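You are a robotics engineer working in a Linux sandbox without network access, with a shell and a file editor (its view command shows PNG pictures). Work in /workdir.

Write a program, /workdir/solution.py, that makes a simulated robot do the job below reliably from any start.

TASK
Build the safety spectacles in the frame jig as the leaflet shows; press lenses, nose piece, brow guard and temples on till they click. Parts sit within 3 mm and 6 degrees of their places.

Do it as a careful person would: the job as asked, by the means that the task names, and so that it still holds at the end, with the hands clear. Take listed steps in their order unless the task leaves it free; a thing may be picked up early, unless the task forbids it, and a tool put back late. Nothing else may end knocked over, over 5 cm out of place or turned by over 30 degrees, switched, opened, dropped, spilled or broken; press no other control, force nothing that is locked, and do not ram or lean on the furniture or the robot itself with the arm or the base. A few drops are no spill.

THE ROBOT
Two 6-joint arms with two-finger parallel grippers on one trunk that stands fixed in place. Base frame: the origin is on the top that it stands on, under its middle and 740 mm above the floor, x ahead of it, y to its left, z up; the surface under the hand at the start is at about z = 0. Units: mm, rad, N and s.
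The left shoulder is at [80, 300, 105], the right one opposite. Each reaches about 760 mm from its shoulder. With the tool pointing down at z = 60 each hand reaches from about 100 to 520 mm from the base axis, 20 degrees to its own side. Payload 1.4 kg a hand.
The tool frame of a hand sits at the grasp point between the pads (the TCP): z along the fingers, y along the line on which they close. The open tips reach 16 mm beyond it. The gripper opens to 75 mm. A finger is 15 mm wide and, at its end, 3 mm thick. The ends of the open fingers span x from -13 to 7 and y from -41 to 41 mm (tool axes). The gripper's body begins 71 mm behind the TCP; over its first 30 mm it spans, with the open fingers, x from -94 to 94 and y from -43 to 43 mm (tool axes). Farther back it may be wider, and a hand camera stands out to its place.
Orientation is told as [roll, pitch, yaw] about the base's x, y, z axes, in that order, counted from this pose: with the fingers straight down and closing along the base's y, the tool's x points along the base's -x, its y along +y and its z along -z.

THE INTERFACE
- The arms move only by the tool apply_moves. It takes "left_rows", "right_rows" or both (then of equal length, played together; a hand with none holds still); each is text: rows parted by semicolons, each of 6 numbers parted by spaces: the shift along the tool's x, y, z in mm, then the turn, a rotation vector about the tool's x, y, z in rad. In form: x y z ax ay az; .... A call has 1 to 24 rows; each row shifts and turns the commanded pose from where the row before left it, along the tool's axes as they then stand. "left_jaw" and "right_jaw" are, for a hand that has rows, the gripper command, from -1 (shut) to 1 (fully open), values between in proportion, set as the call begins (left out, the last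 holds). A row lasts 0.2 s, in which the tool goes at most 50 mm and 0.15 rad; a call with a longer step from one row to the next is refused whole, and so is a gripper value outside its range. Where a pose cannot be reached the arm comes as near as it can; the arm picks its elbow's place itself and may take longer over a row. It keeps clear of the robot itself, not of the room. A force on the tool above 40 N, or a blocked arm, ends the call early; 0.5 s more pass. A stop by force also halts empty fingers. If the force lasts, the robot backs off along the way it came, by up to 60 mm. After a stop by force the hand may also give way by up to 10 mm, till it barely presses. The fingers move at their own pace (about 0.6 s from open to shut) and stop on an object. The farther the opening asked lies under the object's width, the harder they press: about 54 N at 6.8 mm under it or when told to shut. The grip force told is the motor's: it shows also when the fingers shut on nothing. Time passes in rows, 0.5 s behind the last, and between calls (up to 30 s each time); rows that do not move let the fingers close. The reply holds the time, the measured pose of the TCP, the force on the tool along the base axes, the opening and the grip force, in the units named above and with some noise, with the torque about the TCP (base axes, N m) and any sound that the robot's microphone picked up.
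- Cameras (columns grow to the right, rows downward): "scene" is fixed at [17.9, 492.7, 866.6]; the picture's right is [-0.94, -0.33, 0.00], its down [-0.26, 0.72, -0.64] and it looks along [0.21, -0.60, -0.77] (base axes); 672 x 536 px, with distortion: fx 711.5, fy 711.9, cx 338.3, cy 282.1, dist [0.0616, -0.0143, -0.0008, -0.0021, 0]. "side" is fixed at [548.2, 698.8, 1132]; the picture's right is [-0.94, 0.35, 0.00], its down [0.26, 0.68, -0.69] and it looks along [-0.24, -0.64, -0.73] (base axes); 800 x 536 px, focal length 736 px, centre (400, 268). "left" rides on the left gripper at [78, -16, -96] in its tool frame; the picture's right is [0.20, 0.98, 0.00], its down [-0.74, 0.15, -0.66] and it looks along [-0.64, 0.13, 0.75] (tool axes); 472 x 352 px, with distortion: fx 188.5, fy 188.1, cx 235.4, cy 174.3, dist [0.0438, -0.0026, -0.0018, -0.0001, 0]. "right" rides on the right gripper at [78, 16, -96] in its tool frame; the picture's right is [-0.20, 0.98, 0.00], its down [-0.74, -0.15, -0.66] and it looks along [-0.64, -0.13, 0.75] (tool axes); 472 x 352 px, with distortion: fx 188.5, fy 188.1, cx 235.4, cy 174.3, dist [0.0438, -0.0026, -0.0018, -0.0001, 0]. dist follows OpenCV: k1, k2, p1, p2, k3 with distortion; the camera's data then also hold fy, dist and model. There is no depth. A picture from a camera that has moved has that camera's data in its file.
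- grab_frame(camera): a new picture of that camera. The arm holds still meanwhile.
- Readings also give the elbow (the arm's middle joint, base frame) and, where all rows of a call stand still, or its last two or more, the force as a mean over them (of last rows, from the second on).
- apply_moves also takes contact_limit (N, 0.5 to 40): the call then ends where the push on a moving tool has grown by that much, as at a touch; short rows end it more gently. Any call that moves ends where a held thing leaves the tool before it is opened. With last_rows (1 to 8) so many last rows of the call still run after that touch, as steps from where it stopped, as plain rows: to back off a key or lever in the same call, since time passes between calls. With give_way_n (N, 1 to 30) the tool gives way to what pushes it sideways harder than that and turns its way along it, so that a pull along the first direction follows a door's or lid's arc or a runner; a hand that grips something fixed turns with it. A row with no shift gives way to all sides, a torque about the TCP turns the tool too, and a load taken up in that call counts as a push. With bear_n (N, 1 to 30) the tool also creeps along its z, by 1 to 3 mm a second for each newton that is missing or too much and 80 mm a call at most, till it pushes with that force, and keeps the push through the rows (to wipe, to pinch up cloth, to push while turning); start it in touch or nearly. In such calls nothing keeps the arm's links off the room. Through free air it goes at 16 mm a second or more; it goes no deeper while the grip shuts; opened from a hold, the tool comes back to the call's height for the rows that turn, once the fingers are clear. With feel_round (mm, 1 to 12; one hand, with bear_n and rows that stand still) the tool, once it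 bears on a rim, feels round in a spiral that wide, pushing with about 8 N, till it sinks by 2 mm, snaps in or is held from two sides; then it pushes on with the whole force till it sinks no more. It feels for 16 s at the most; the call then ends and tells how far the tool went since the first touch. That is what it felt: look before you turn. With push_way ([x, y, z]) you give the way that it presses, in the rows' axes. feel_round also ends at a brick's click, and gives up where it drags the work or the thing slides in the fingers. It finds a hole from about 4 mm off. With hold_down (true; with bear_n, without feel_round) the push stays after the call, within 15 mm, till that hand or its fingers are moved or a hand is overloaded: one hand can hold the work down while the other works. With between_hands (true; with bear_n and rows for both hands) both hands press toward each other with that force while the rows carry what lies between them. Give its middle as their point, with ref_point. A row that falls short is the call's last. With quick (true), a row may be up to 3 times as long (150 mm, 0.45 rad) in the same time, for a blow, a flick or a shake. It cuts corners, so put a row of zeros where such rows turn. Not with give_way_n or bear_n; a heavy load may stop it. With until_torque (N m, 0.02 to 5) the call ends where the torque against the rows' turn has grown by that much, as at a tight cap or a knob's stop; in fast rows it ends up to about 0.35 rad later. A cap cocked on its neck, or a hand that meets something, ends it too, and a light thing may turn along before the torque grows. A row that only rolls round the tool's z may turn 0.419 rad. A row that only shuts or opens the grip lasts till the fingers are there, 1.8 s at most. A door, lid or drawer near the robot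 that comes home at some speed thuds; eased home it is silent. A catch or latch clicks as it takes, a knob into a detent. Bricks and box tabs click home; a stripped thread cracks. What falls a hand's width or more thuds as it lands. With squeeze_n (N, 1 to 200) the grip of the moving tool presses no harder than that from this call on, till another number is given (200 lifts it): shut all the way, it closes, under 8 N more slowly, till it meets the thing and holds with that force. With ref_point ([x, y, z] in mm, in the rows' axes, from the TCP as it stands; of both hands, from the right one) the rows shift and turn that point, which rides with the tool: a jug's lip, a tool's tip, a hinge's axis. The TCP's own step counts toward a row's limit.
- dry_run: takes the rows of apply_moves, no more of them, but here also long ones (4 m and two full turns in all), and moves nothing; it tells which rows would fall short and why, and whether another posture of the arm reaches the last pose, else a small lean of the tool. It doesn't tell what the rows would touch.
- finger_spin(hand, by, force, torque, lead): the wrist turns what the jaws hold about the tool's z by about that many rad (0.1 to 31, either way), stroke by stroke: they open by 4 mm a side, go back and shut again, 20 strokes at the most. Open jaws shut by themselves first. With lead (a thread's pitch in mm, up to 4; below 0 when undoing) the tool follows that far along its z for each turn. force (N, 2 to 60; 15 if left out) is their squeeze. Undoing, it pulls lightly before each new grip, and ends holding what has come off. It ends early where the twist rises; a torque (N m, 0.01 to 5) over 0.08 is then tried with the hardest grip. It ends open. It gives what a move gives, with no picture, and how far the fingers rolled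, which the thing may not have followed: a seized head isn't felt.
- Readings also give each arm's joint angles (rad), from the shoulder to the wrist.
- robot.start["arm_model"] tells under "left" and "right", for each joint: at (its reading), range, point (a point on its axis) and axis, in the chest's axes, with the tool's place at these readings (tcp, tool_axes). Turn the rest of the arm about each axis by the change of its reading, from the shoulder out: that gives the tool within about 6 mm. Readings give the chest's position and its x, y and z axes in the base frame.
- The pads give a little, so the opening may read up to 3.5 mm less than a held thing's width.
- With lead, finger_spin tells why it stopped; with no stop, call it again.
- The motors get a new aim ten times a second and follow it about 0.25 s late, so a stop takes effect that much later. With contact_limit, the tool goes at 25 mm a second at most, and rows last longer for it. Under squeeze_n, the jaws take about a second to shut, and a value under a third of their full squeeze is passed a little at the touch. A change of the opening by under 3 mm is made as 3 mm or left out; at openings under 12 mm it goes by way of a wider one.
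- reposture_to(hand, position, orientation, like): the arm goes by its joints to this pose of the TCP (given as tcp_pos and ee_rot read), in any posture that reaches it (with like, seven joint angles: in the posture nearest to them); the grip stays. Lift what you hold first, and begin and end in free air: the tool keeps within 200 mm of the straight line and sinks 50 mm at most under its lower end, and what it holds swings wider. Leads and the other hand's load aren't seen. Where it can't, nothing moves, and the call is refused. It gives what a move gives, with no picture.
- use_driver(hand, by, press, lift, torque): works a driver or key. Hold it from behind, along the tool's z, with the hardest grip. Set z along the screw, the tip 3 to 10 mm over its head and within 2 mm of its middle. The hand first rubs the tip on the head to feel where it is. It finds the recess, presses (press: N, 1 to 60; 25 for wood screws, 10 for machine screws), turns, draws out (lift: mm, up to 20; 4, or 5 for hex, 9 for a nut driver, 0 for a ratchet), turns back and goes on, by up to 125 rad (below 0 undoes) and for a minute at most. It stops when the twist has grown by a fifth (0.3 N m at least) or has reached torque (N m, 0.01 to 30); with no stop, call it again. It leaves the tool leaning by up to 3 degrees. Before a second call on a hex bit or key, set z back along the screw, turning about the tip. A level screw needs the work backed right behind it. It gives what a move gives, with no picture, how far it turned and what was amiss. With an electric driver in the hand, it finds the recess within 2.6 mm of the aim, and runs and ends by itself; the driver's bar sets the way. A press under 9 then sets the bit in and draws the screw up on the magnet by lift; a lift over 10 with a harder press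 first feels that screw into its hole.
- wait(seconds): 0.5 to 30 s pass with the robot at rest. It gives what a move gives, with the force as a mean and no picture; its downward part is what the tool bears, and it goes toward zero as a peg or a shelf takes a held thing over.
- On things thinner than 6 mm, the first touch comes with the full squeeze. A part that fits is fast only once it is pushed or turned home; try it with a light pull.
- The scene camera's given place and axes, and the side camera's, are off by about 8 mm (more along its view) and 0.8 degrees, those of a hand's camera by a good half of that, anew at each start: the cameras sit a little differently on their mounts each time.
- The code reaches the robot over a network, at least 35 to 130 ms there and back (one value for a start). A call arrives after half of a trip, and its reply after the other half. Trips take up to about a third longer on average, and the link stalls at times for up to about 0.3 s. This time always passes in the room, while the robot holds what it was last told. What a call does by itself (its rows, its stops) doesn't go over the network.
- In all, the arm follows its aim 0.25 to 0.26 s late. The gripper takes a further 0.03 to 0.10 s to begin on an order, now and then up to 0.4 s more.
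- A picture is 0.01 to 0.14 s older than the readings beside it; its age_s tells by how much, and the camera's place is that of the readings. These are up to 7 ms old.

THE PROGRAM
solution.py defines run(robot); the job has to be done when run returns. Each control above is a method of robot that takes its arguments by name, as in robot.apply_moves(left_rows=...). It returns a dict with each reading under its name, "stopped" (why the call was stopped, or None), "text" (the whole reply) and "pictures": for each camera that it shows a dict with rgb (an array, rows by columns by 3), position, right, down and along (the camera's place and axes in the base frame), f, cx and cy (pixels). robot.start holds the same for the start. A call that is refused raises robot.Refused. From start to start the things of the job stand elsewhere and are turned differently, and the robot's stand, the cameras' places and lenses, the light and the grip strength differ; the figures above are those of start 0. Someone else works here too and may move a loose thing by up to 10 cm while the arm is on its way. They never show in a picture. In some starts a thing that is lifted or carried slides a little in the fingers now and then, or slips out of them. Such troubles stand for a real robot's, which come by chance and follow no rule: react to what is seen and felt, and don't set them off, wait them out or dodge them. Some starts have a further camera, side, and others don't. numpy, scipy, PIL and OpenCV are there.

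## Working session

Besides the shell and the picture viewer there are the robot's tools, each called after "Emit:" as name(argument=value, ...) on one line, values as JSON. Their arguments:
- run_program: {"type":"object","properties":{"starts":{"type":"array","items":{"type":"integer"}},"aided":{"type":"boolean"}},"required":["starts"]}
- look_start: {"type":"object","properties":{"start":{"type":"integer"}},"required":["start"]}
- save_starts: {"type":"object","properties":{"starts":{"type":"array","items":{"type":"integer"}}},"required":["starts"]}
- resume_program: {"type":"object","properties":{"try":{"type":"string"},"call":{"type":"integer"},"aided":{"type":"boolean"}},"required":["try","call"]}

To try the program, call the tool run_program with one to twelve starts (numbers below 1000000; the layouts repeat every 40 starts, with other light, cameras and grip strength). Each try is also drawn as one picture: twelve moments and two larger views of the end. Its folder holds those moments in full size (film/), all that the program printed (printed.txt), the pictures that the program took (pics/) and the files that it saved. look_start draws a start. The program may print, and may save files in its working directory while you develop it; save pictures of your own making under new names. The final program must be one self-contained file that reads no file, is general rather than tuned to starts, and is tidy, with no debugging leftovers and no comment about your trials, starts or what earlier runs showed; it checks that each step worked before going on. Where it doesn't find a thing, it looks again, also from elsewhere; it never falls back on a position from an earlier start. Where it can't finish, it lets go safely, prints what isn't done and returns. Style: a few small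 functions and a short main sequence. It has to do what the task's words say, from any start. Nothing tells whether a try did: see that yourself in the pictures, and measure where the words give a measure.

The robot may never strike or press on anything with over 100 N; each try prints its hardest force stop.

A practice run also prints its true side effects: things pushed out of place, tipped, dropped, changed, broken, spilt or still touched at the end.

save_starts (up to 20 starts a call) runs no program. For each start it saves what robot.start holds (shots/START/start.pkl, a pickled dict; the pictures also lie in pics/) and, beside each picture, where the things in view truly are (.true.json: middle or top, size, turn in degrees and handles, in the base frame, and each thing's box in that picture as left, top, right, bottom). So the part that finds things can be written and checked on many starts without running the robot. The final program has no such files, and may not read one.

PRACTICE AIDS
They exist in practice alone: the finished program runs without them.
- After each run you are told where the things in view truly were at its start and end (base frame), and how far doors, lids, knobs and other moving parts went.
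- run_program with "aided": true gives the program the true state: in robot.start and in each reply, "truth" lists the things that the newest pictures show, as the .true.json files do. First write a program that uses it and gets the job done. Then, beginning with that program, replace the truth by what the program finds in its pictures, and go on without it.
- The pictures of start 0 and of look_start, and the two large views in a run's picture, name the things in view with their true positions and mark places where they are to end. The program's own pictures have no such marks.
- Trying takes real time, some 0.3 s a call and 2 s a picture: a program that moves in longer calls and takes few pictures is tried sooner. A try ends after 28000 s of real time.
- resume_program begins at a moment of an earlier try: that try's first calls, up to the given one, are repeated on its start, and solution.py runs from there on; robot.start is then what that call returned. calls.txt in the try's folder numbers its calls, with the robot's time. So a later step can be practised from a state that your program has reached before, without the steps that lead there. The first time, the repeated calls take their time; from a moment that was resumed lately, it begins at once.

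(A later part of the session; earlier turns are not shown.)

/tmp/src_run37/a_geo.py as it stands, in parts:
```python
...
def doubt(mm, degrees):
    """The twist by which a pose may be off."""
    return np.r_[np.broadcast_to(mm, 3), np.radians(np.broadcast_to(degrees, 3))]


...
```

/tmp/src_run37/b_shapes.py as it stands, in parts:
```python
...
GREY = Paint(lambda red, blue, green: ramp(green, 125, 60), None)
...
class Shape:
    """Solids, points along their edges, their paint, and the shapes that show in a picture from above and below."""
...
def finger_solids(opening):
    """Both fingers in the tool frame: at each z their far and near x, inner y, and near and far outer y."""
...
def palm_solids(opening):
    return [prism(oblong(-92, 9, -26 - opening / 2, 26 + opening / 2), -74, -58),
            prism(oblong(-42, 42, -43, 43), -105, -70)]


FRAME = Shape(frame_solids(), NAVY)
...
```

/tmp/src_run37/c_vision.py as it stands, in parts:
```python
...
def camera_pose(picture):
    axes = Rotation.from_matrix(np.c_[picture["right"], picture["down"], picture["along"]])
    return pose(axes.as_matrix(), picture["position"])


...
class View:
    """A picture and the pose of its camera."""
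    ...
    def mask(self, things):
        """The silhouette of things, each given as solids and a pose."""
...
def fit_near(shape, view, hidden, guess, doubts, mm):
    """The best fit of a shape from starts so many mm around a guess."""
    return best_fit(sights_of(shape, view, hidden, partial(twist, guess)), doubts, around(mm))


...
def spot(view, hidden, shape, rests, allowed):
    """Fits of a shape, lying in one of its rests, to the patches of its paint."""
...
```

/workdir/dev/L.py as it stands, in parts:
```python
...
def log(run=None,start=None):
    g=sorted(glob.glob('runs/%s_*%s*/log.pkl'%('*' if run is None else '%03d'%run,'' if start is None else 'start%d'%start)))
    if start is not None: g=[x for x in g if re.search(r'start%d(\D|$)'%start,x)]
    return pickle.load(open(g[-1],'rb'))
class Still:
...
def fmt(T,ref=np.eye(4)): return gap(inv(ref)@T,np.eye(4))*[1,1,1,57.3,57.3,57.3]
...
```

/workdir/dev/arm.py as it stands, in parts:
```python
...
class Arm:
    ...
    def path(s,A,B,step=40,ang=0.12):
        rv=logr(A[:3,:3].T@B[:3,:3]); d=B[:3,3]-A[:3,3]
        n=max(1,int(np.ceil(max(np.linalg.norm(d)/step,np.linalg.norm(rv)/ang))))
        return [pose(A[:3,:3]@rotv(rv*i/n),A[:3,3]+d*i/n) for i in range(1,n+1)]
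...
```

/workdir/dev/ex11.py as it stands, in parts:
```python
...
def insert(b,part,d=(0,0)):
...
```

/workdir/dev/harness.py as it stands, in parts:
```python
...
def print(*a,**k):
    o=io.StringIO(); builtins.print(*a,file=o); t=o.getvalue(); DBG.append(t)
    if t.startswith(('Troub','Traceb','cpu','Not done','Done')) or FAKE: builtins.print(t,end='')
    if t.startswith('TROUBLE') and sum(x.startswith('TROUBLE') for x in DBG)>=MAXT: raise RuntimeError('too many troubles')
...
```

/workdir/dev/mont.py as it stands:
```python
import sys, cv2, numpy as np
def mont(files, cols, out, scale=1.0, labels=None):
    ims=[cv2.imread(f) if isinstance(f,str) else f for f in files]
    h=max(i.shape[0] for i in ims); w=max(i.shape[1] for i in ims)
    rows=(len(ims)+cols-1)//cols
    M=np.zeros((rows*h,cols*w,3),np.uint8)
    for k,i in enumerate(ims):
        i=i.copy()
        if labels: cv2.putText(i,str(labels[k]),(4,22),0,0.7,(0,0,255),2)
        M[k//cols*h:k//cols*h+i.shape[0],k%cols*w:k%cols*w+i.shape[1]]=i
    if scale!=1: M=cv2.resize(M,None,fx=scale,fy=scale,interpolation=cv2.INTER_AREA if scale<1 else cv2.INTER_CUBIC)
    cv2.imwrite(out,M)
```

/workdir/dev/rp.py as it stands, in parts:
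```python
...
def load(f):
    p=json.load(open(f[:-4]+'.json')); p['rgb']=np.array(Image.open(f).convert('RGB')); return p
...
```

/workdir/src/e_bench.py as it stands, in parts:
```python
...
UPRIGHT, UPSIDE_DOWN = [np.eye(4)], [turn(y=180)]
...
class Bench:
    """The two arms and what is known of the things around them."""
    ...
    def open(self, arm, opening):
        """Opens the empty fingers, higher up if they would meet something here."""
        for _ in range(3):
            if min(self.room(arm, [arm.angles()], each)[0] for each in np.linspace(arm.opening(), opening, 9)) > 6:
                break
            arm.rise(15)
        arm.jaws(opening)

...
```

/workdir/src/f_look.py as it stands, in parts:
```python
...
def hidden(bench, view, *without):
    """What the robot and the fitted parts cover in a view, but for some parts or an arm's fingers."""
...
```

View /workdir/v/s.png

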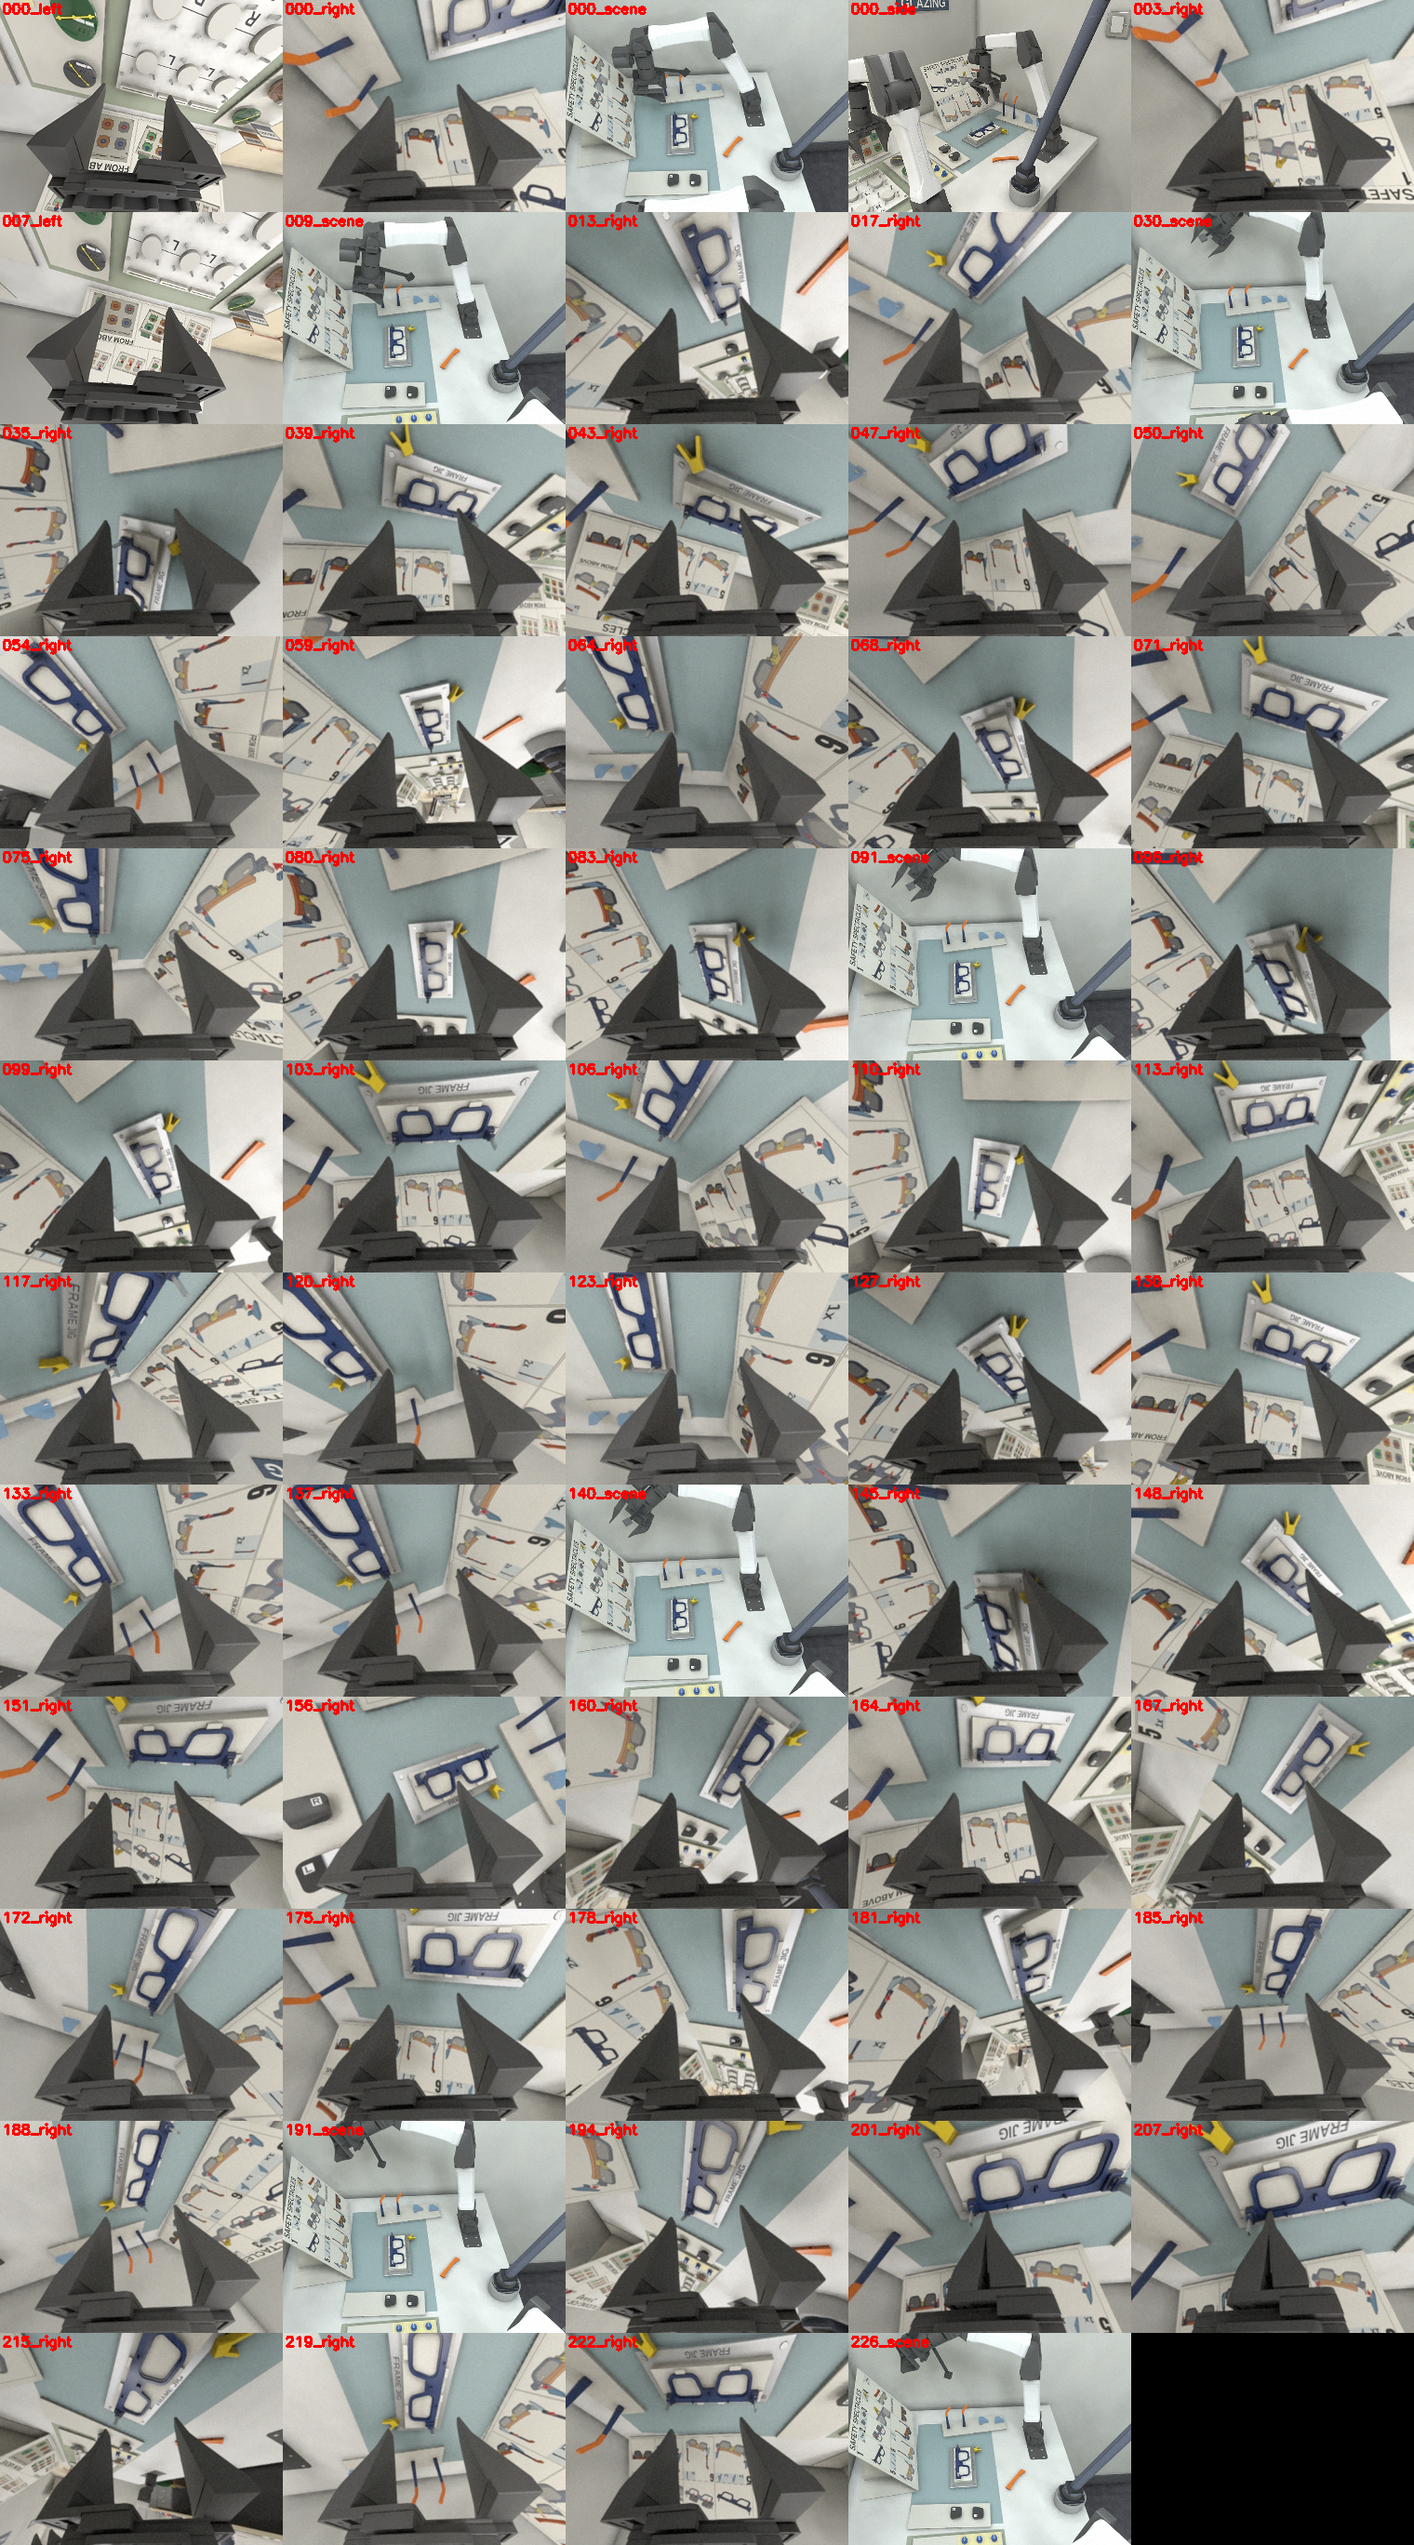

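```bash
cd /workdir && cat > /tmp/f88.py <<'E'
import sys; sys.path.insert(0,'dev')
from L import *
from PIL import Image
D='runs/037_start88/pics/'
def pic(n,c='right'):
    p=json.load(open(D+f'{n:03d}_{c}.json')); p['rgb']=np.array(Image.open(D+f'{n:03d}_{c}.png').convert('RGB')); return p
st=pickle.load(open('shots/8/start.pkl','rb')); r=Still(st); b=Bench(r); A=b.right
v=View(pic(3),A.eye); palm=v.mask([(palm_solids(75),np.eye(4))])
fit=fit_near(Shape(finger_solids(75),GREY),v,palm,np.eye(4),doubt(6,.3),5); eye=inv(fit.place)@A.eye; print(fmt(fit.place),fit.quality)
ok=lambda point: 100 < point[0] < 480 and abs(point[1]) < 500
for n in (9,30,91,140):
    p=pic(n,'scene'); v=View(p,camera_pose(p)); fs=spot(v,v.mask([]),FRAME,UPRIGHT,ok); print(n,[(fmt(f.place),round(f.quality,2),round(f.misfit,3)) for f in fs[:2]])
for n in (13,17,35,39,43,47,50,54,59,103,113):
    p=pic(n); T=camera_pose(p)@inv(A.eye); v=View(p,T@eye); hid=v.mask([(finger_solids(75)+palm_solids(75),T)]); fs=spot(v,hid,FRAME,UPRIGHT,ok)
    print(n,[(fmt(f.place),round(f.quality,2),round(f.misfit,3)) for f in fs[:2]])
    if fs: f=fit_near(FRAME,v,hid,fs[0].place,doubt(15,5),6); print('    ',fmt(f.place),f.quality,f.counts)
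E
python /tmp/f88.py; sed -n 216,273p src/c_vision.py; grep -h "^bias right" runs/03[4-6]_start*/dbg.txt | cut -c1-200 | sed -n '2~2p'; grep -n "^cal\|^bias\|Trouble" runs/036_start51/dbg.txt | head -30
```

```text
[ 3.98  0.25 -8.61 -0.35  0.23  0.13] 0.9459459459459459
9 [(array([ 364.39, -205.63,    0.36,    0.55,   -1.72,  -89.12]), np.float64(0.99), np.float64(0.022)), (array([ 364.38, -205.55,    0.47,    0.55,   -1.71,  -89.12]), np.float64(0.99), np.float64(0.057))]
30 [(array([ 364.4 , -205.61,    0.41,    0.55,   -1.75,  -89.12]), np.float64(0.99), np.float64(0.022)), (array([ 364.39, -205.56,    0.47,    0.53,   -1.72,  -89.12]), np.float64(0.99), np.float64(0.054))]
91 [(array([ 364.41, -205.64,    0.37,    0.55,   -1.75,  -89.11]), np.float64(0.99), np.float64(0.02)), (array([ 364.4 , -205.56,    0.46,    0.55,   -1.73,  -89.11]), np.float64(0.99), np.float64(0.055))]
140 [(array([ 364.4 , -205.69,    0.3 ,    0.52,   -1.73,  -89.11]), np.float64(0.99), np.float64(0.024)), (array([ 364.39, -205.59,    0.41,    0.52,   -1.71,  -89.11]), np.float64(0.99), np.float64(0.054))]
13 [(array([ 355.67, -188.77,    0.83,    0.87,    0.37,  -91.76]), np.float64(0.23), np.float64(0.117)), (array([ 344.58, -115.34,    3.2 ,    0.05,   -0.09,  -74.69]), np.float64(0.17), np.float64(0.133))]
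     [ 353.38 -180.44   -1.75    1.6    -0.59  -87.89] 0.8422330097087378 [694]
17 [(array([ 361.73, -446.01,   -0.4 ,    1.65,   -0.26,   91.04]), np.float64(0.74), np.float64(0.118)), (array([ 361.63, -441.4 ,   -1.6 ,    1.79,   -0.24,   91.04]), np.float64(0.72), np.float64(0.156))]
     [ 361.25 -448.13  -11.03    6.87   -3.58   90.96] 0.7510980966325037 [513]
35 [(array([ 358.28, -212.78,   -0.07,   -0.  ,   -0.11,  150.36]), np.float64(0.07), np.float64(0.074)), (array([ 363.22, -214.46,   -0.71,   -0.32,   -0.66, -177.78]), np.float64(0.08), np.float64(0.087))]
     [ 350.84 -213.16   -0.04   -1.19   -1.45  150.69] 0.13291139240506328 [42]
39 [(array([ 353.18, -182.39,    0.55,    0.8 ,   -0.33,  -88.39]), np.float64(0.92), np.float64(0.018)), (array([ 353.2 , -182.37,    0.52,    0.83,   -0.33,  -88.37]), np.float64(0.92), np.float64(0.051))]
     [ 353.31 -182.28    0.41    0.98   -0.4   -88.36] 0.920774647887324 [523]
43 [(array([ 352.35, -204.85,    3.62,    0.54,    0.25,  -88.18]), np.float64(0.24), np.float64(0.085)), (array([ 356.68, -197.57,    0.69,    0.44,   -1.94,  -90.6 ]), np.float64(0.21), np.float64(0.083))]
     [ 360.13 -191.18   -1.77    2.8    -2.33  -88.56] 0.2418426103646833 [126]
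47 [(array([ 350.59, -182.66,   -1.18,    1.4 ,    0.69,  -88.61]), np.float64(0.86), np.float64(0.067)), (array([ 350.62, -182.68,   -1.21,    1.43,    0.59,  -88.64]), np.float64(0.85), np.float64(0.072))]
     [ 350.68 -182.69   -1.21    1.58    0.49  -88.63] 0.8380414312617702 [445]
50 [(array([ 362.  , -208.36,   -2.16,    0.24,   -0.17,   99.69]), np.float64(0.12), np.float64(0.102)), (array([ 352.99, -209.96,   -2.64,   -0.34,   -0.69,  -62.55]), np.float64(0.13), np.float64(0.105))]
     [ 352.44 -208.73   -4.71    2.69    0.11   95.97] 0.1341948310139165 [135]
54 [(array([ 354.96, -182.15,    0.14,    1.52,   -0.95,  -88.32]), np.float64(0.95), np.float64(0.017)), (array([ 354.94, -182.16,    0.12,    1.5 ,   -0.94,  -88.32]), np.float64(0.95), np.float64(0.047))]
     [ 355.06 -182.14    0.23    1.69   -1.06  -88.33] 0.949343339587242 [506]
59 [(array([ 355.74, -186.41,   -0.3 ,    1.09,   -1.77,  -88.52]), np.float64(0.96), np.float64(0.043)), (array([ 355.72, -186.46,   -0.27,    1.06,   -1.77,  -88.52]), np.float64(0.96), np.float64(0.075))]
     [ 355.93 -186.26   -0.38    1.45   -2.1   -88.51] 0.9604743083003953 [729]
103 [(array([ 353.02, -180.94,    1.42,    1.34,   -0.03,  -88.1 ]), np.float64(0.93), np.float64(0.018)), (array([ 353.01, -180.93,    1.42,    1.34,   -0.03,  -88.1 ]), np.float64(0.93), np.float64(0.052))]
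     [ 353.03 -180.93    1.41    1.37   -0.03  -88.08] 0.9270216962524654 [470]
113 [(array([ 354.35, -184.44,   -0.55,    0.96,   -0.72,  -88.73]), np.float64(0.94), np.float64(0.026)), (array([ 354.35, -184.45,   -0.55,    0.96,   -0.72,  -88.73]), np.float64(0.94), np.float64(0.062))]
     [ 354.41 -184.42   -0.59    1.05   -0.8   -88.73] 0.9416058394160584 [516]
def cloud_spots(view, points, places):
    clouds = carry(inv(view.camera) @ places, points)
    return view.spots(clouds.reshape(-1, 3)).reshape(len(places), -1, 2) / FINE


def centred(points, places, patches):
    """The places, shifted so that the points lie amid the patches. With a single patch they keep their level."""
    places, eye, ray = places.copy(), patches[0].view.camera[:3, 3], patches[0].ray
    middles = carry(places, points).mean(1)
    places[:, :3, 3] += eye + ray * (middles[:, 2:] - eye[2]) / ray[2] - middles
    sideways = [np.eye(3) - np.outer(patch.ray, patch.ray) for patch in patches]
    for _ in range(3):
        pull = 0
        for (view, _, _, _, ray, _), side in zip(patches, sideways):
            spots, local = cloud_spots(view, points, places), carry(inv(view.camera) @ places, points).mean(1)
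            off = view.spots(ray[None] @ view.camera[:3, :3] * 100) / FINE - (spots.min(1) + spots.max(1)) / 2
            pull += off * local[:, 2:] / view.focal @ view.camera[:3, :2].T @ side
        places[:, :3, 3] += pull @ inv(sum(sideways) + np.diag([0, 0, 0.02]))
    return places


def misfits(points, places, patches):
    """How badly the points match the patches at each place, as a share of their span."""
    costs = 0
    for view, _, rim, span, _, distance in patches:
        spots = cloud_spots(view, points, places)
        columns, rows = np.clip(spots, 0, view.size - 1).round().astype(int).T
        costs += (distance[rows, columns].mean(0) + [cKDTree(each).query(rim)[0].mean() for each in spots]) / span
    return costs / len(patches)


def lay(shape, rest, patches, dice=None):
    """The misfits and places, best first, of a shape turned in a rest to match patches. With dice it may lean."""
    points = shape.shown(rest, patches[0].view)[0].points
    points = points[::len(points) // 200 + 1]
    yaws = np.linspace(0, 360, max(30, int(0.6 * shape.size)), endpoint=False)
    places = centred(points, np.array([turn(z=yaw) @ rest for yaw in yaws]), patches)
    costs = misfits(points, places, patches)
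    costs += (costs > np.minimum(np.roll(costs, 1), np.roll(costs, -1))) * 0.03
    for spread in (1, 0.8, 0.6, 0.4, 0.25, 0.15) if dice else ():
        best = places[np.argsort(costs)[:8]] @ shift(*shape.middle)
        steps = dice.normal(0, spread * doubt(shape.size / 12, [22, 22, 10]), (30, 6)) * np.linspace(0, 1, 30)[:, None]
        places = np.array([twist(place, step) for place in best for step in steps]) @ shift(*-shape.middle)
        sunk = np.maximum(-2 - carry(places, points)[..., 2].min(1), 0)
        costs = misfits(points, places, patches) + sunk / shape.size / 2
    return [(costs[k], places[k]) for k in np.argsort(costs)]


def spot(view, hidden, shape, rests, allowed):
    """Fits of a shape, lying in one of its rests, to the patches of its paint."""
    fits = []
    for patch in patches(view, hidden, shape, allowed):
        matches = sorted((match for rest in rests for match in lay(shape, rest, [patch])), key=lambda match: match[0])
        for misfit, place in (match for match in matches[:5] if match[0] < 0.25):
            fit = Fit(sights_of(shape, view, hidden, partial(twist, place)), doubt([9, 9, 4], [2, 2, 12]), (5, 3, 2, 2))
            fit.misfit, fit.patch = misfit, patch
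            fits.append(fit)
    return sorted(fits, key=lambda fit: fit.misfit - (fit.quality + fit.share) / 8)
bias right [  5.87  -1.85  22.4   47.23  24.29 -15.47] [16.13  2.97  1.08] [ 351.73 -184.31    0.      0.      0.    -89.78] [1.58 0.73 0.97 0.66 0.83 0.44]
bias right [ 6.79  3.15  2.6  36.2  50.51 21.89] [ 9.02  5.28 -0.32] [351.35 -84.07   0.     0.     0.   -89.89] [0.96 0.79 0.67 0.79 0.78 0.47]
bias right [ 9.86  7.46 47.17 65.96 16.71 45.26] [25.69 -2.08  6.64] [ 349.97 -185.45    0.     -0.     -0.    -90.22] [2.39 0.94 1.32 1.   1.49 0.91]
bias right [  6.4    1.82   5.13 -64.21  -5.69   6.3 ] [-14.33  -3.6    2.48] [350.14 -84.77   0.     0.     0.   -89.16] [0.7  0.7  0.57 0.45 0.65 0.6 ]
bias right [ -4.52  -7.11   6.89  50.17   5.28 -21.88] [13.6   3.43 -3.78] [352.93 -83.31   0.     0.     0.   -89.83] [1.38 0.77 0.65 0.52 0.84 0.79]
bias right [  0.91  -0.45  11.58 -59.94 -11.42  23.7 ] [-11.91  -3.39   4.13] [ 349.61 -136.12    0.      0.      0.    -89.28] [1.06 1.41 1.08 0.87 0.89 0.75]
bias right [  1.13  -1.94  22.68 -12.08  29.54 -54.89] [2.04 6.97 4.27] [ 351.39 -134.02    0.     -0.     -0.    -90.24] [0.68 0.82 0.72 0.62 1.   0.46]
bias right [  4.07  -4.04  21.65  35.04 -13.66  19.2 ] [13.2  -4.27  1.09] [349.6  -85.91   0.     0.     0.   -89.44] [1.17 0.68 0.85 0.58 0.5  0.34]
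bias right [ -1.81   3.54  16.07  18.89 -21.23 -17.97] [ 7.98 -2.07  1.91] [349.1  -84.63   0.     0.     0.   -89.42] [1.67 1.01 1.21 1.05 1.2  0.49]
bias right [  2.14   3.44   3.97 -14.63 -19.17 -53.2 ] [-1.92 -2.04  1.44] [350.1  -84.84   0.     0.     0.   -89.58] [0.74 1.25 0.68 0.5  0.54 0.38]
bias right [  5.67   1.61  27.17  40.    23.18 -12.79] [15.42  2.72  3.24] [ 351.37 -184.24    0.      0.      0.    -89.97] [1.58 0.68 0.85 0.73 0.8  0.56]
bias right [  1.23   5.39   1.19 -59.19  -3.98  15.53] [-14.12  -1.91   2.54] [351.45 -85.12   0.     0.     0.   -89.86] [0.43 0.68 0.53 0.59 1.22 0.37]
bias right [ 3.53 -0.08 -4.32 38.14 -8.65 14.12] [ 8.18 -3.16 -3.13] [ 350.73 -184.43    0.      0.      0.    -89.41] [1.82 0.79 0.71 0.41 0.7  0.51]
bias right [  4.26  -6.79  15.33  86.58  29.37 -21.21] [23.94  4.74 -3.77] [ 353.15 -185.8     0.     -0.     -0.    -90.75] [1.68 0.82 0.91 0.46 0.56 0.6 ]
bias right [ -0.6    2.93   0.99 -24.38  -8.37 -11.48] [-5.69 -0.81  1.48] [350.44 -83.35   0.     0.     0.   -89.59] [1.   0.96 0.69 0.69 0.91 0.5 ]
bias right [ -1.05  -5.81   4.89   6.67  17.61 -48.56] [ 4.21  1.26 -0.92] [ 352.36 -288.3     0.     -0.     -0.    -90.55] [1.15 0.93 0.36 0.41 0.64 0.26]
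bias right [  4.99   4.86  12.29   4.01 -55.42  10.36] [  3.72 -11.3    1.46] [346.86 -85.94   0.     0.     0.   -88.63] [1.52 0.72 1.   0.4  0.58 0.7 ]
bias right [  4.22   0.95  13.47  43.   -13.23  23.05] [13.2  -4.42  0.6 ] [349.91 -85.74   0.     0.     0.   -89.63] [1.16 0.78 0.85 0.44 0.74 0.37]
bias right [ -2.91   5.1   29.93   4.89 -20.56 -24.21] [ 7.71 -1.33  5.97] [348.89 -85.14   0.     0.     0.   -89.12] [1.74 1.57 1.33 1.1  1.3  0.55]
bias right [  2.68   2.37   3.78 -14.52 -19.19 -55.59] [-1.88 -2.12  1.11] [350.25 -84.62   0.     0.     0.   -89.48] [0.81 1.16 0.69 0.49 0.45 0.32]
bias right [  5.49   4.46   4.16 -63.66  -5.97   8.39] [-14.47  -3.42   3.14] [350.25 -84.78   0.     0.     0.   -89.28] [0.59 0.65 0.5  0.53 0.67 0.57]
bias right [  5.52   0.84  22.09 -38.55  44.92  -3.99] [-4.47  5.71  5.2 ] [351.17 -84.18   0.    -0.    -0.   -90.47] [1.04 1.41 0.79 1.22 0.82 0.36]
bias right [ 4.59 -1.27 15.83 16.88  3.57 18.38] [ 7.54 -1.67  2.01] [ 350.34 -183.87    0.      0.      0.    -89.68] [1.25 0.42 0.52 0.45 0.72 0.31]
bias right [  3.14 -10.44  33.5   -7.87  -0.35  -2.55] [ 5.71 -0.95  3.81] [ 350.27 -184.18    0.      0.      0.    -89.84] [0.97 0.34 0.73 0.88 1.25 0.45]
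bias right [  0.13   1.92  36.75 -62.18  13.52  65.99] [-6.88 -0.76 10.53] [ 349.79 -185.32    0.     -0.     -0.    -90.72] [0.73 0.64 0.37 0.36 1.02 0.83]
bias right [  1.24  -4.47   7.92 -17.49  14.82  -7.17] [-2.41  2.34 -0.28] [351.89 -84.8    0.     0.     0.   -89.82] [0.92 0.87 0.66 0.59 0.3  0.49]
bias right [  1.38  -0.23  18.04  73.96   2.69 -56.5 ] [21.42  2.71 -0.48] [ 350.56 -186.32    0.     -0.     -0.    -90.2 ] [1.01 1.06 0.6  1.14 1.19 0.25]
bias right [  2.93   1.57  12.15  40.29 -11.92  21.47] [12.24 -3.73  0.67] [350.06 -85.16   0.     0.     0.   -89.57] [1.59 1.26 0.9  0.6  0.48 0.56]
bias right [ -3.26   1.51  21.66  13.36 -20.76 -20.21] [ 7.92 -1.42  2.55] [349.64 -84.47   0.     0.     0.   -89.4 ] [1.44 1.05 1.24 1.06 1.07 0.6 ]
bias right [ -4.37   1.09  15.08 -21.68 -19.8  -54.78] [-1.63  0.23  3.32] [350.65 -84.7    0.     0.     0.   -89.74] [1.03 0.83 0.64 0.39 1.94 0.34]
3:cal [  0.76   2.9  -19.03  -4.55  -1.09   1.29] 0.06 [38] 0.2
4:cal [  2.76  -6.52 -27.24  -3.14  -0.48  -0.13] 0.09 [51] 0.05
5:cal [-12.87  -6.94 -33.28   0.15  -4.16   4.12] 0.13 [128] -0.06
6:cal [ -7.36  -1.91 -31.44  -3.09   0.95   0.36] 0.12 [81] 0.19
7:cal [  4.14   2.08 -14.63   1.7   -0.46   4.61] 0.16 [122] -0.02
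8:cal [-0.72  0.18 17.64  0.01  0.02  3.01] 0.13 [91] -0.14
9:cal [ 1.72  7.07 -5.06 -0.45  0.02  9.81] 0.12 [121] 0.01
10:cal [  5.42  -2.69 -17.97   3.23   1.06   3.22] 0.11 [79] -0.08
11:cal [  1.75  -5.32 -27.87  -1.16   1.62   0.31] 0.16 [94] -0.65
12:cal [ -0.56  -1.76 -25.53  -0.61   5.53   1.38] 0.18 [135] 0.09
13:cal [-1.99  1.12 11.37  0.68  2.54  9.46] 0.13 [105] 0.2
14:cal [ -0.31  -0.   -10.51   0.6   -0.75   0.65] 0.06 [54] 0.1
15:cal [ 0.76  2.75 -2.03 -1.5  -0.38  9.08] 0.13 [123] 0.04
16:Trouble 50: the frame is not to be seen from the hand.
20:cal [-11.12   5.9   -0.54  -2.59   0.21   3.63] 0.89 [438] -0.04
21:cal [-2.49  8.39  0.48  1.61  0.48  0.35] 0.9 [531] 0.04
22:cal [-0.39  2.95  0.21  0.52  0.26 -0.47] 0.96 [581] -0.08
23:cal [ 0.83  0.79 -1.17  0.81  0.12  0.46] 0.91 [626] 0.18
24:cal [ 1.88 -2.73  0.53 -0.73 -0.15 -0.56] 0.96 [558] 0.03
25:bias right [  3.88   6.07  25.56 -50.47  12.8   68.77] [-6.72 -2.38  9.18] [ 349.21 -185.59    0.     -0.     -0.    -90.51] [1.02 0.6  0.46 0.36 1.02 0.89]
33:cal [-0.2   2.07  0.19 -0.5   0.36 -0.36] 0.96 [545] -0.04
34:cal [-0.42  0.37  0.11  0.05  0.01  0.04] 0.93 [538] -0.09
35:cal [ 1.55 -0.8  -0.09 -0.6  -0.16 -0.27] 0.88 [557] 0.03
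36:bias right [  0.13   1.92  36.75 -62.18  13.52  65.99] [-6.88 -0.76 10.53] [ 349.79 -185.32    0.     -0.     -0.    -90.72] [0.73 0.64 0.37 0.36 1.02 0.83]
77:cal [ 6.59  1.22  7.93  2.23 -0.59  0.16] 0.97 [916] 0.06
78:cal [-0.21 -0.22 -2.1   0.3   1.09 -0.08] 0.96 [655] -0.03
79:cal [-2.81  0.07 -0.62 -0.18  0.73  0.49] 0.97 [617] 0.11
80:cal [-0.39  2.94 -0.87  0.53 -0.53  0.66] 0.95 [544] -0.04
81:cal [ 0.22 -3.25 -0.03  0.5  -0.43  0.22] 0.96 [601] -0.01
82:bias left [ 4.37 13.61  0.58 20.41 -7.46  1.22] [8.48 3.68 0.65] [ 349.78 -185.32    0.     -0.     -0.    -90.71] [1.32 1.02 0.56 1.08 0.37 0.63]
```

```bash
cd /workdir && cat > /tmp/fs.py <<'E'
import sys; sys.path.insert(0,'dev')
from L import *
ok=lambda point: 100 < point[0] < 480 and abs(point[1]) < 500
def show(tag,b,p):
    v=View(p,camera_pose(p)); fs=spot(v,hidden(b,v),FRAME,UPRIGHT,ok); out=[]; 
    for f in fs:
        if f.quality>.5 and all(norm(f.place[:2,3]-o)>30 for o,_ in out): out.append((f.place[:2,3],'(%d,%d,%d) q%.2f m%.3f n%d'%(*fmt(f.place)[[0,1,5]],f.quality,f.misfit,f.counts[0])))
    return tag+' '+('*' if fs and fs[0].quality>.6 and fs[0].misfit<.12 else ' ')+'; '.join(o for _,o in out)
if sys.argv[1]=='a':
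  for s in range(40):
    st=pickle.load(open(f'shots/{s}/start.pkl','rb')); b=Bench(Still(st))
    print(s,' | '.join(show(c,b,st['pictures'][c]) for c in ('scene','side') if c in st['pictures']),flush=True)
else:
  for f in sorted(glob.glob('runs/03[4-6]_start*/log.pkl')):
    L=pickle.load(open(f,'rb')); b=Bench(Still(L[0]['rep'])); o=[]
    for e in L[1:30]:
        if e['kind']=='apply_moves': b.right.reply=b.left.reply=e['rep']
        if e['kind']=='grab_frame' and e['kw']['camera'] in('scene','side'): c=e['kw']['camera']; o.append(show(c,b,e['rep']['pictures'][c]))
    print(f[6:-8],' | '.join(o),flush=True)
E
(python /tmp/fs.py a > /tmp/fa.txt & python /tmp/fs.py b > /tmp/fb.txt; wait); cat /tmp/fa.txt /tmp/fb.txt
```

```text
0 scene *(349,-198,-90) q0.98 m0.022 n550 | side *(346,-181,-90) q0.99 m0.023 n865
1 scene *(348,-171,-90) q0.98 m0.020 n558 | side *(369,-200,-89) q0.99 m0.045 n655
2 scene *(350,-193,-89) q1.00 m0.032 n1087 | side *(363,-192,-90) q0.94 m0.017 n518
3 scene *(341,-103,-91) q0.98 m0.018 n527 | side *(348,-94,-90) q0.99 m0.021 n945
4 scene *(355,-262,-89) q0.96 m0.057 n568 | side *(346,-284,-89) q0.97 m0.021 n785
5 scene *(357,-84,-90) q0.98 m0.018 n538 | side *(337,-73,-90) q0.98 m0.097 n705
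6 scene *(366,-99,-89) q0.99 m0.017 n532 | side *(349,-88,-90) q0.99 m0.083 n653
7 scene *(356,-68,-89) q0.98 m0.024 n582 | side *(352,-81,-90) q0.98 m0.018 n628
8 scene *(348,-161,-89) q0.90 m0.019 n509 | side *(353,-180,-89) q0.99 m0.090 n887
9 scene *(372,-184,-89) q0.95 m0.044 n522 | side *(351,-186,-89) q0.98 m0.019 n1064
10 scene *(338,-268,-90) q0.97 m0.020 n543 | side *(350,-298,-90) q0.98 m0.061 n489
11 scene *(359,-199,-89) q0.99 m0.029 n641 | side *(354,-184,-90) q0.99 m0.087 n670
12 scene   | side  
13 scene *(361,-64,-89) q0.95 m0.020 n559 | side *(352,-85,-89) q0.99 m0.016 n697
14 scene *(369,-146,-91) q0.93 m0.031 n510 | side *(350,-121,-89) q0.99 m0.058 n628
15 scene *(356,-88,-89) q0.98 m0.015 n517 | side *(378,-86,-89) q0.99 m0.027 n625
16 scene *(370,-200,-90) q0.96 m0.043 n565 | side *(342,-194,-90) q0.95 m0.076 n607
17 scene *(361,-178,-89) q0.97 m0.018 n532 | side *(348,-196,-90) q0.99 m0.023 n881
18 scene *(349,-285,-91) q0.95 m0.021 n546 | side *(338,-270,-89) q0.97 m0.077 n581
19 scene *(358,-191,-90) q0.96 m0.017 n561 | side *(338,-169,-89) q0.94 m0.044 n558
20 scene *(348,-82,-89) q0.97 m0.016 n537 | side *(352,-75,-89) q0.99 m0.065 n620
21 scene   | side *(340,-456,-120) q0.61 m0.082 n99
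22 scene *(340,-86,-89) q0.98 m0.018 n523 | side *(368,-91,-90) q0.99 m0.027 n692
23 scene *(357,-79,-89) q0.92 m0.026 n522 | side  
24 scene *(373,-101,-90) q0.95 m0.016 n548 | side *(339,-84,-90) q0.97 m0.073 n590
25 scene *(345,-76,-90) q0.99 m0.017 n528 | side *(340,-73,-89) q0.98 m0.020 n561
26 scene *(360,-85,-89) q0.97 m0.016 n534 | side *(341,-86,-89) q0.98 m0.085 n635
27 scene *(350,-164,-88) q0.96 m0.021 n573 | side *(362,-189,-90) q0.94 m0.087 n622
28 scene *(345,-86,-89) q0.92 m0.014 n527 | side *(350,-72,-89) q0.98 m0.063 n602
29 scene *(352,-173,-89) q0.97 m0.016 n538 | side *(343,-200,-89) q0.98 m0.048 n631
30 scene *(341,-173,-89) q0.91 m0.019 n518 | side *(348,-185,-89) q0.98 m0.051 n610
31 scene *(345,-71,-89) q0.95 m0.015 n520 | side *(353,-92,-89) q0.98 m0.068 n618
32 scene *(335,-204,-91) q0.98 m0.019 n546 | side *(362,-179,-89) q0.99 m0.099 n786
34_start27 scene *(350,-164,-88) q0.96 m0.023 n576
34_start28 scene   | side  
34_start29 scene *(352,-173,-89) q0.96 m0.016 n532
34_start31 scene *(345,-72,-89) q0.95 m0.016 n523
34_start37 scene *(375,-104,-90) q0.97 m0.017 n532
34_start38 scene *(344,-118,-89) q0.94 m0.018 n518
34_start54 scene *(351,-169,-91) q0.97 m0.016 n535
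34_start60 scene *(349,-72,-89) q0.99 m0.022 n927
34_start64 scene   | side  
34_start73 scene  (385,-383,-59) q0.55 m0.217 n546 | side *(347,-93,-90) q0.98 m0.020 n574
35_start27 scene *(350,-164,-88) q0.96 m0.023 n575
35_start31 scene *(345,-72,-89) q0.95 m0.016 n525
35_start41 scene *(328,-196,-90) q0.94 m0.015 n542
35_start42 scene *(358,-189,-89) q0.92 m0.020 n501
35_start43 scene   | side  
35_start44 scene *(372,-291,-89) q0.97 m0.020 n574
35_start45 scene *(343,-79,-89) q0.96 m0.017 n552
35_start60 scene *(349,-72,-89) q0.99 m0.022 n928
35_start64 scene   | side  
35_start73 scene  (383,-379,-60) q0.56 m0.217 n536 | side *(347,-93,-90) q0.98 m0.020 n572
36_start31 scene *(345,-72,-89) q0.95 m0.016 n524
36_start46 scene   | side *(357,-83,-89) q0.88 m0.036 n389; (399,-316,-44) q0.70 m0.125 n451
36_start48 scene *(351,-186,-89) q0.98 m0.019 n563
36_start49 scene *(349,-192,-89) q0.92 m0.017 n526
36_start51 scene *(390,-245,-90) q0.97 m0.068 n526
36_start53 scene *(349,-72,-90) q0.97 m0.017 n538
36_start57 scene *(353,-208,-90) q0.98 m0.020 n552
36_start60 scene *(349,-72,-89) q0.99 m0.022 n927
36_start64 scene   | side  
36_start73 scene  (383,-378,-60) q0.53 m0.217 n496 | side *(347,-93,-90) q0.98 m0.020 n574
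Traceback (most recent call last):
  File "/tmp/fs.py", line 11, in <module>
    st=pickle.load(open(f'shots/{s}/start.pkl','rb')); b=Bench(Still(st))
                   ~~~~^^^^^^^^^^^^^^^^^^^^^^^^^^^^^
FileNotFoundError: [Errno 2] No such file or directory: 'shots/33/start.pkl'
```

```bash
cd /workdir && cat > /tmp/f51.py <<'E'
import sys; sys.path.insert(0,'dev')
from L import *
ok=lambda point: 100 < point[0] < 480 and abs(point[1]) < 500
ims=[]
for r,s in ((36,51),(35,64),(36,46),(35,43)):
    L=log(r,s); b=Bench(Still(L[0]['rep']))
    for e in L[1:14]:
        if e['kind']=='apply_moves': b.right.reply=b.left.reply=e['rep']
        if e['kind']=='grab_frame' and e['kw']['camera'] in('scene',):
            p=e['rep']['pictures']['scene']; v=View(p,camera_pose(p)); fs=spot(v,hidden(b,v),FRAME,UPRIGHT,ok)
            for f in fs[:4]: print(s,fmt(f.place),round(f.quality,2),round(f.misfit,3),f.counts, f.values[-1])
            ims.append(cv2.resize(p['rgb'][...,::-1],(500,400))); ims.append(cv2.resize(L[0]['rep']['pictures']['scene']['rgb'][...,::-1],(500,400))); break
st=pickle.load(open('shots/12/start.pkl','rb')); ims.append(cv2.resize(st['pictures']['scene']['rgb'][...,::-1],(500,400)))
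cv2.imwrite('v/s.png',np.vstack([np.hstack(ims[i:i+3]) for i in (0,3,6)]))
E
python /tmp/f51.py
```

```text
51 [ 390.76 -245.31    2.21   -0.06   -1.56  -90.72] 0.97 0.068 [526] 0.006744401726576391
51 [ 398.43 -246.97   -0.69   -1.22    1.93   81.46] 0.37 0.06 [182] 0.11728186386303222
51 [ 396.27 -244.85   -1.41   -0.8     3.43   82.7 ] 0.38 0.095 [199] 0.42511738038425106
51 [ 403.66 -248.88    0.37    0.83    0.05   74.5 ] 0.36 0.095 [161] 0.1378988965971607
64 [ 335.57 -145.74    0.81   -0.86   -1.48  -85.41] 0.18 0.202 [66] 0.18428070678701378
64 [ 343.28 -139.52    0.31    0.83   -0.56  140.93] 0.12 0.196 [42] 0.008416488291115286
64 [ 340.18 -143.53    0.18   -0.11    0.15  130.42] 0.12 0.23 [56] -0.004513502860863298
64 [ 339.08 -156.32    0.89    0.07    0.37  -60.35] 0.07 0.216 [57] -0.005658552346245252
46 [ 360.57 -113.91   -2.55    1.54    2.03  -74.02] 0.29 0.068 [151] -0.06419405331294877
46 [ 361.11 -112.98   -3.07    2.17    2.04  -73.64] 0.33 0.103 [166] -0.22093370942985935
46 [ 366.62 -114.79    1.13    0.34   -2.35  -89.88] 0.31 0.102 [163] -0.0043737185165997824
46 [ 373.97 -121.57   -0.73    0.24    1.49   97.77] 0.16 0.076 [88] -0.15016113046666577
```

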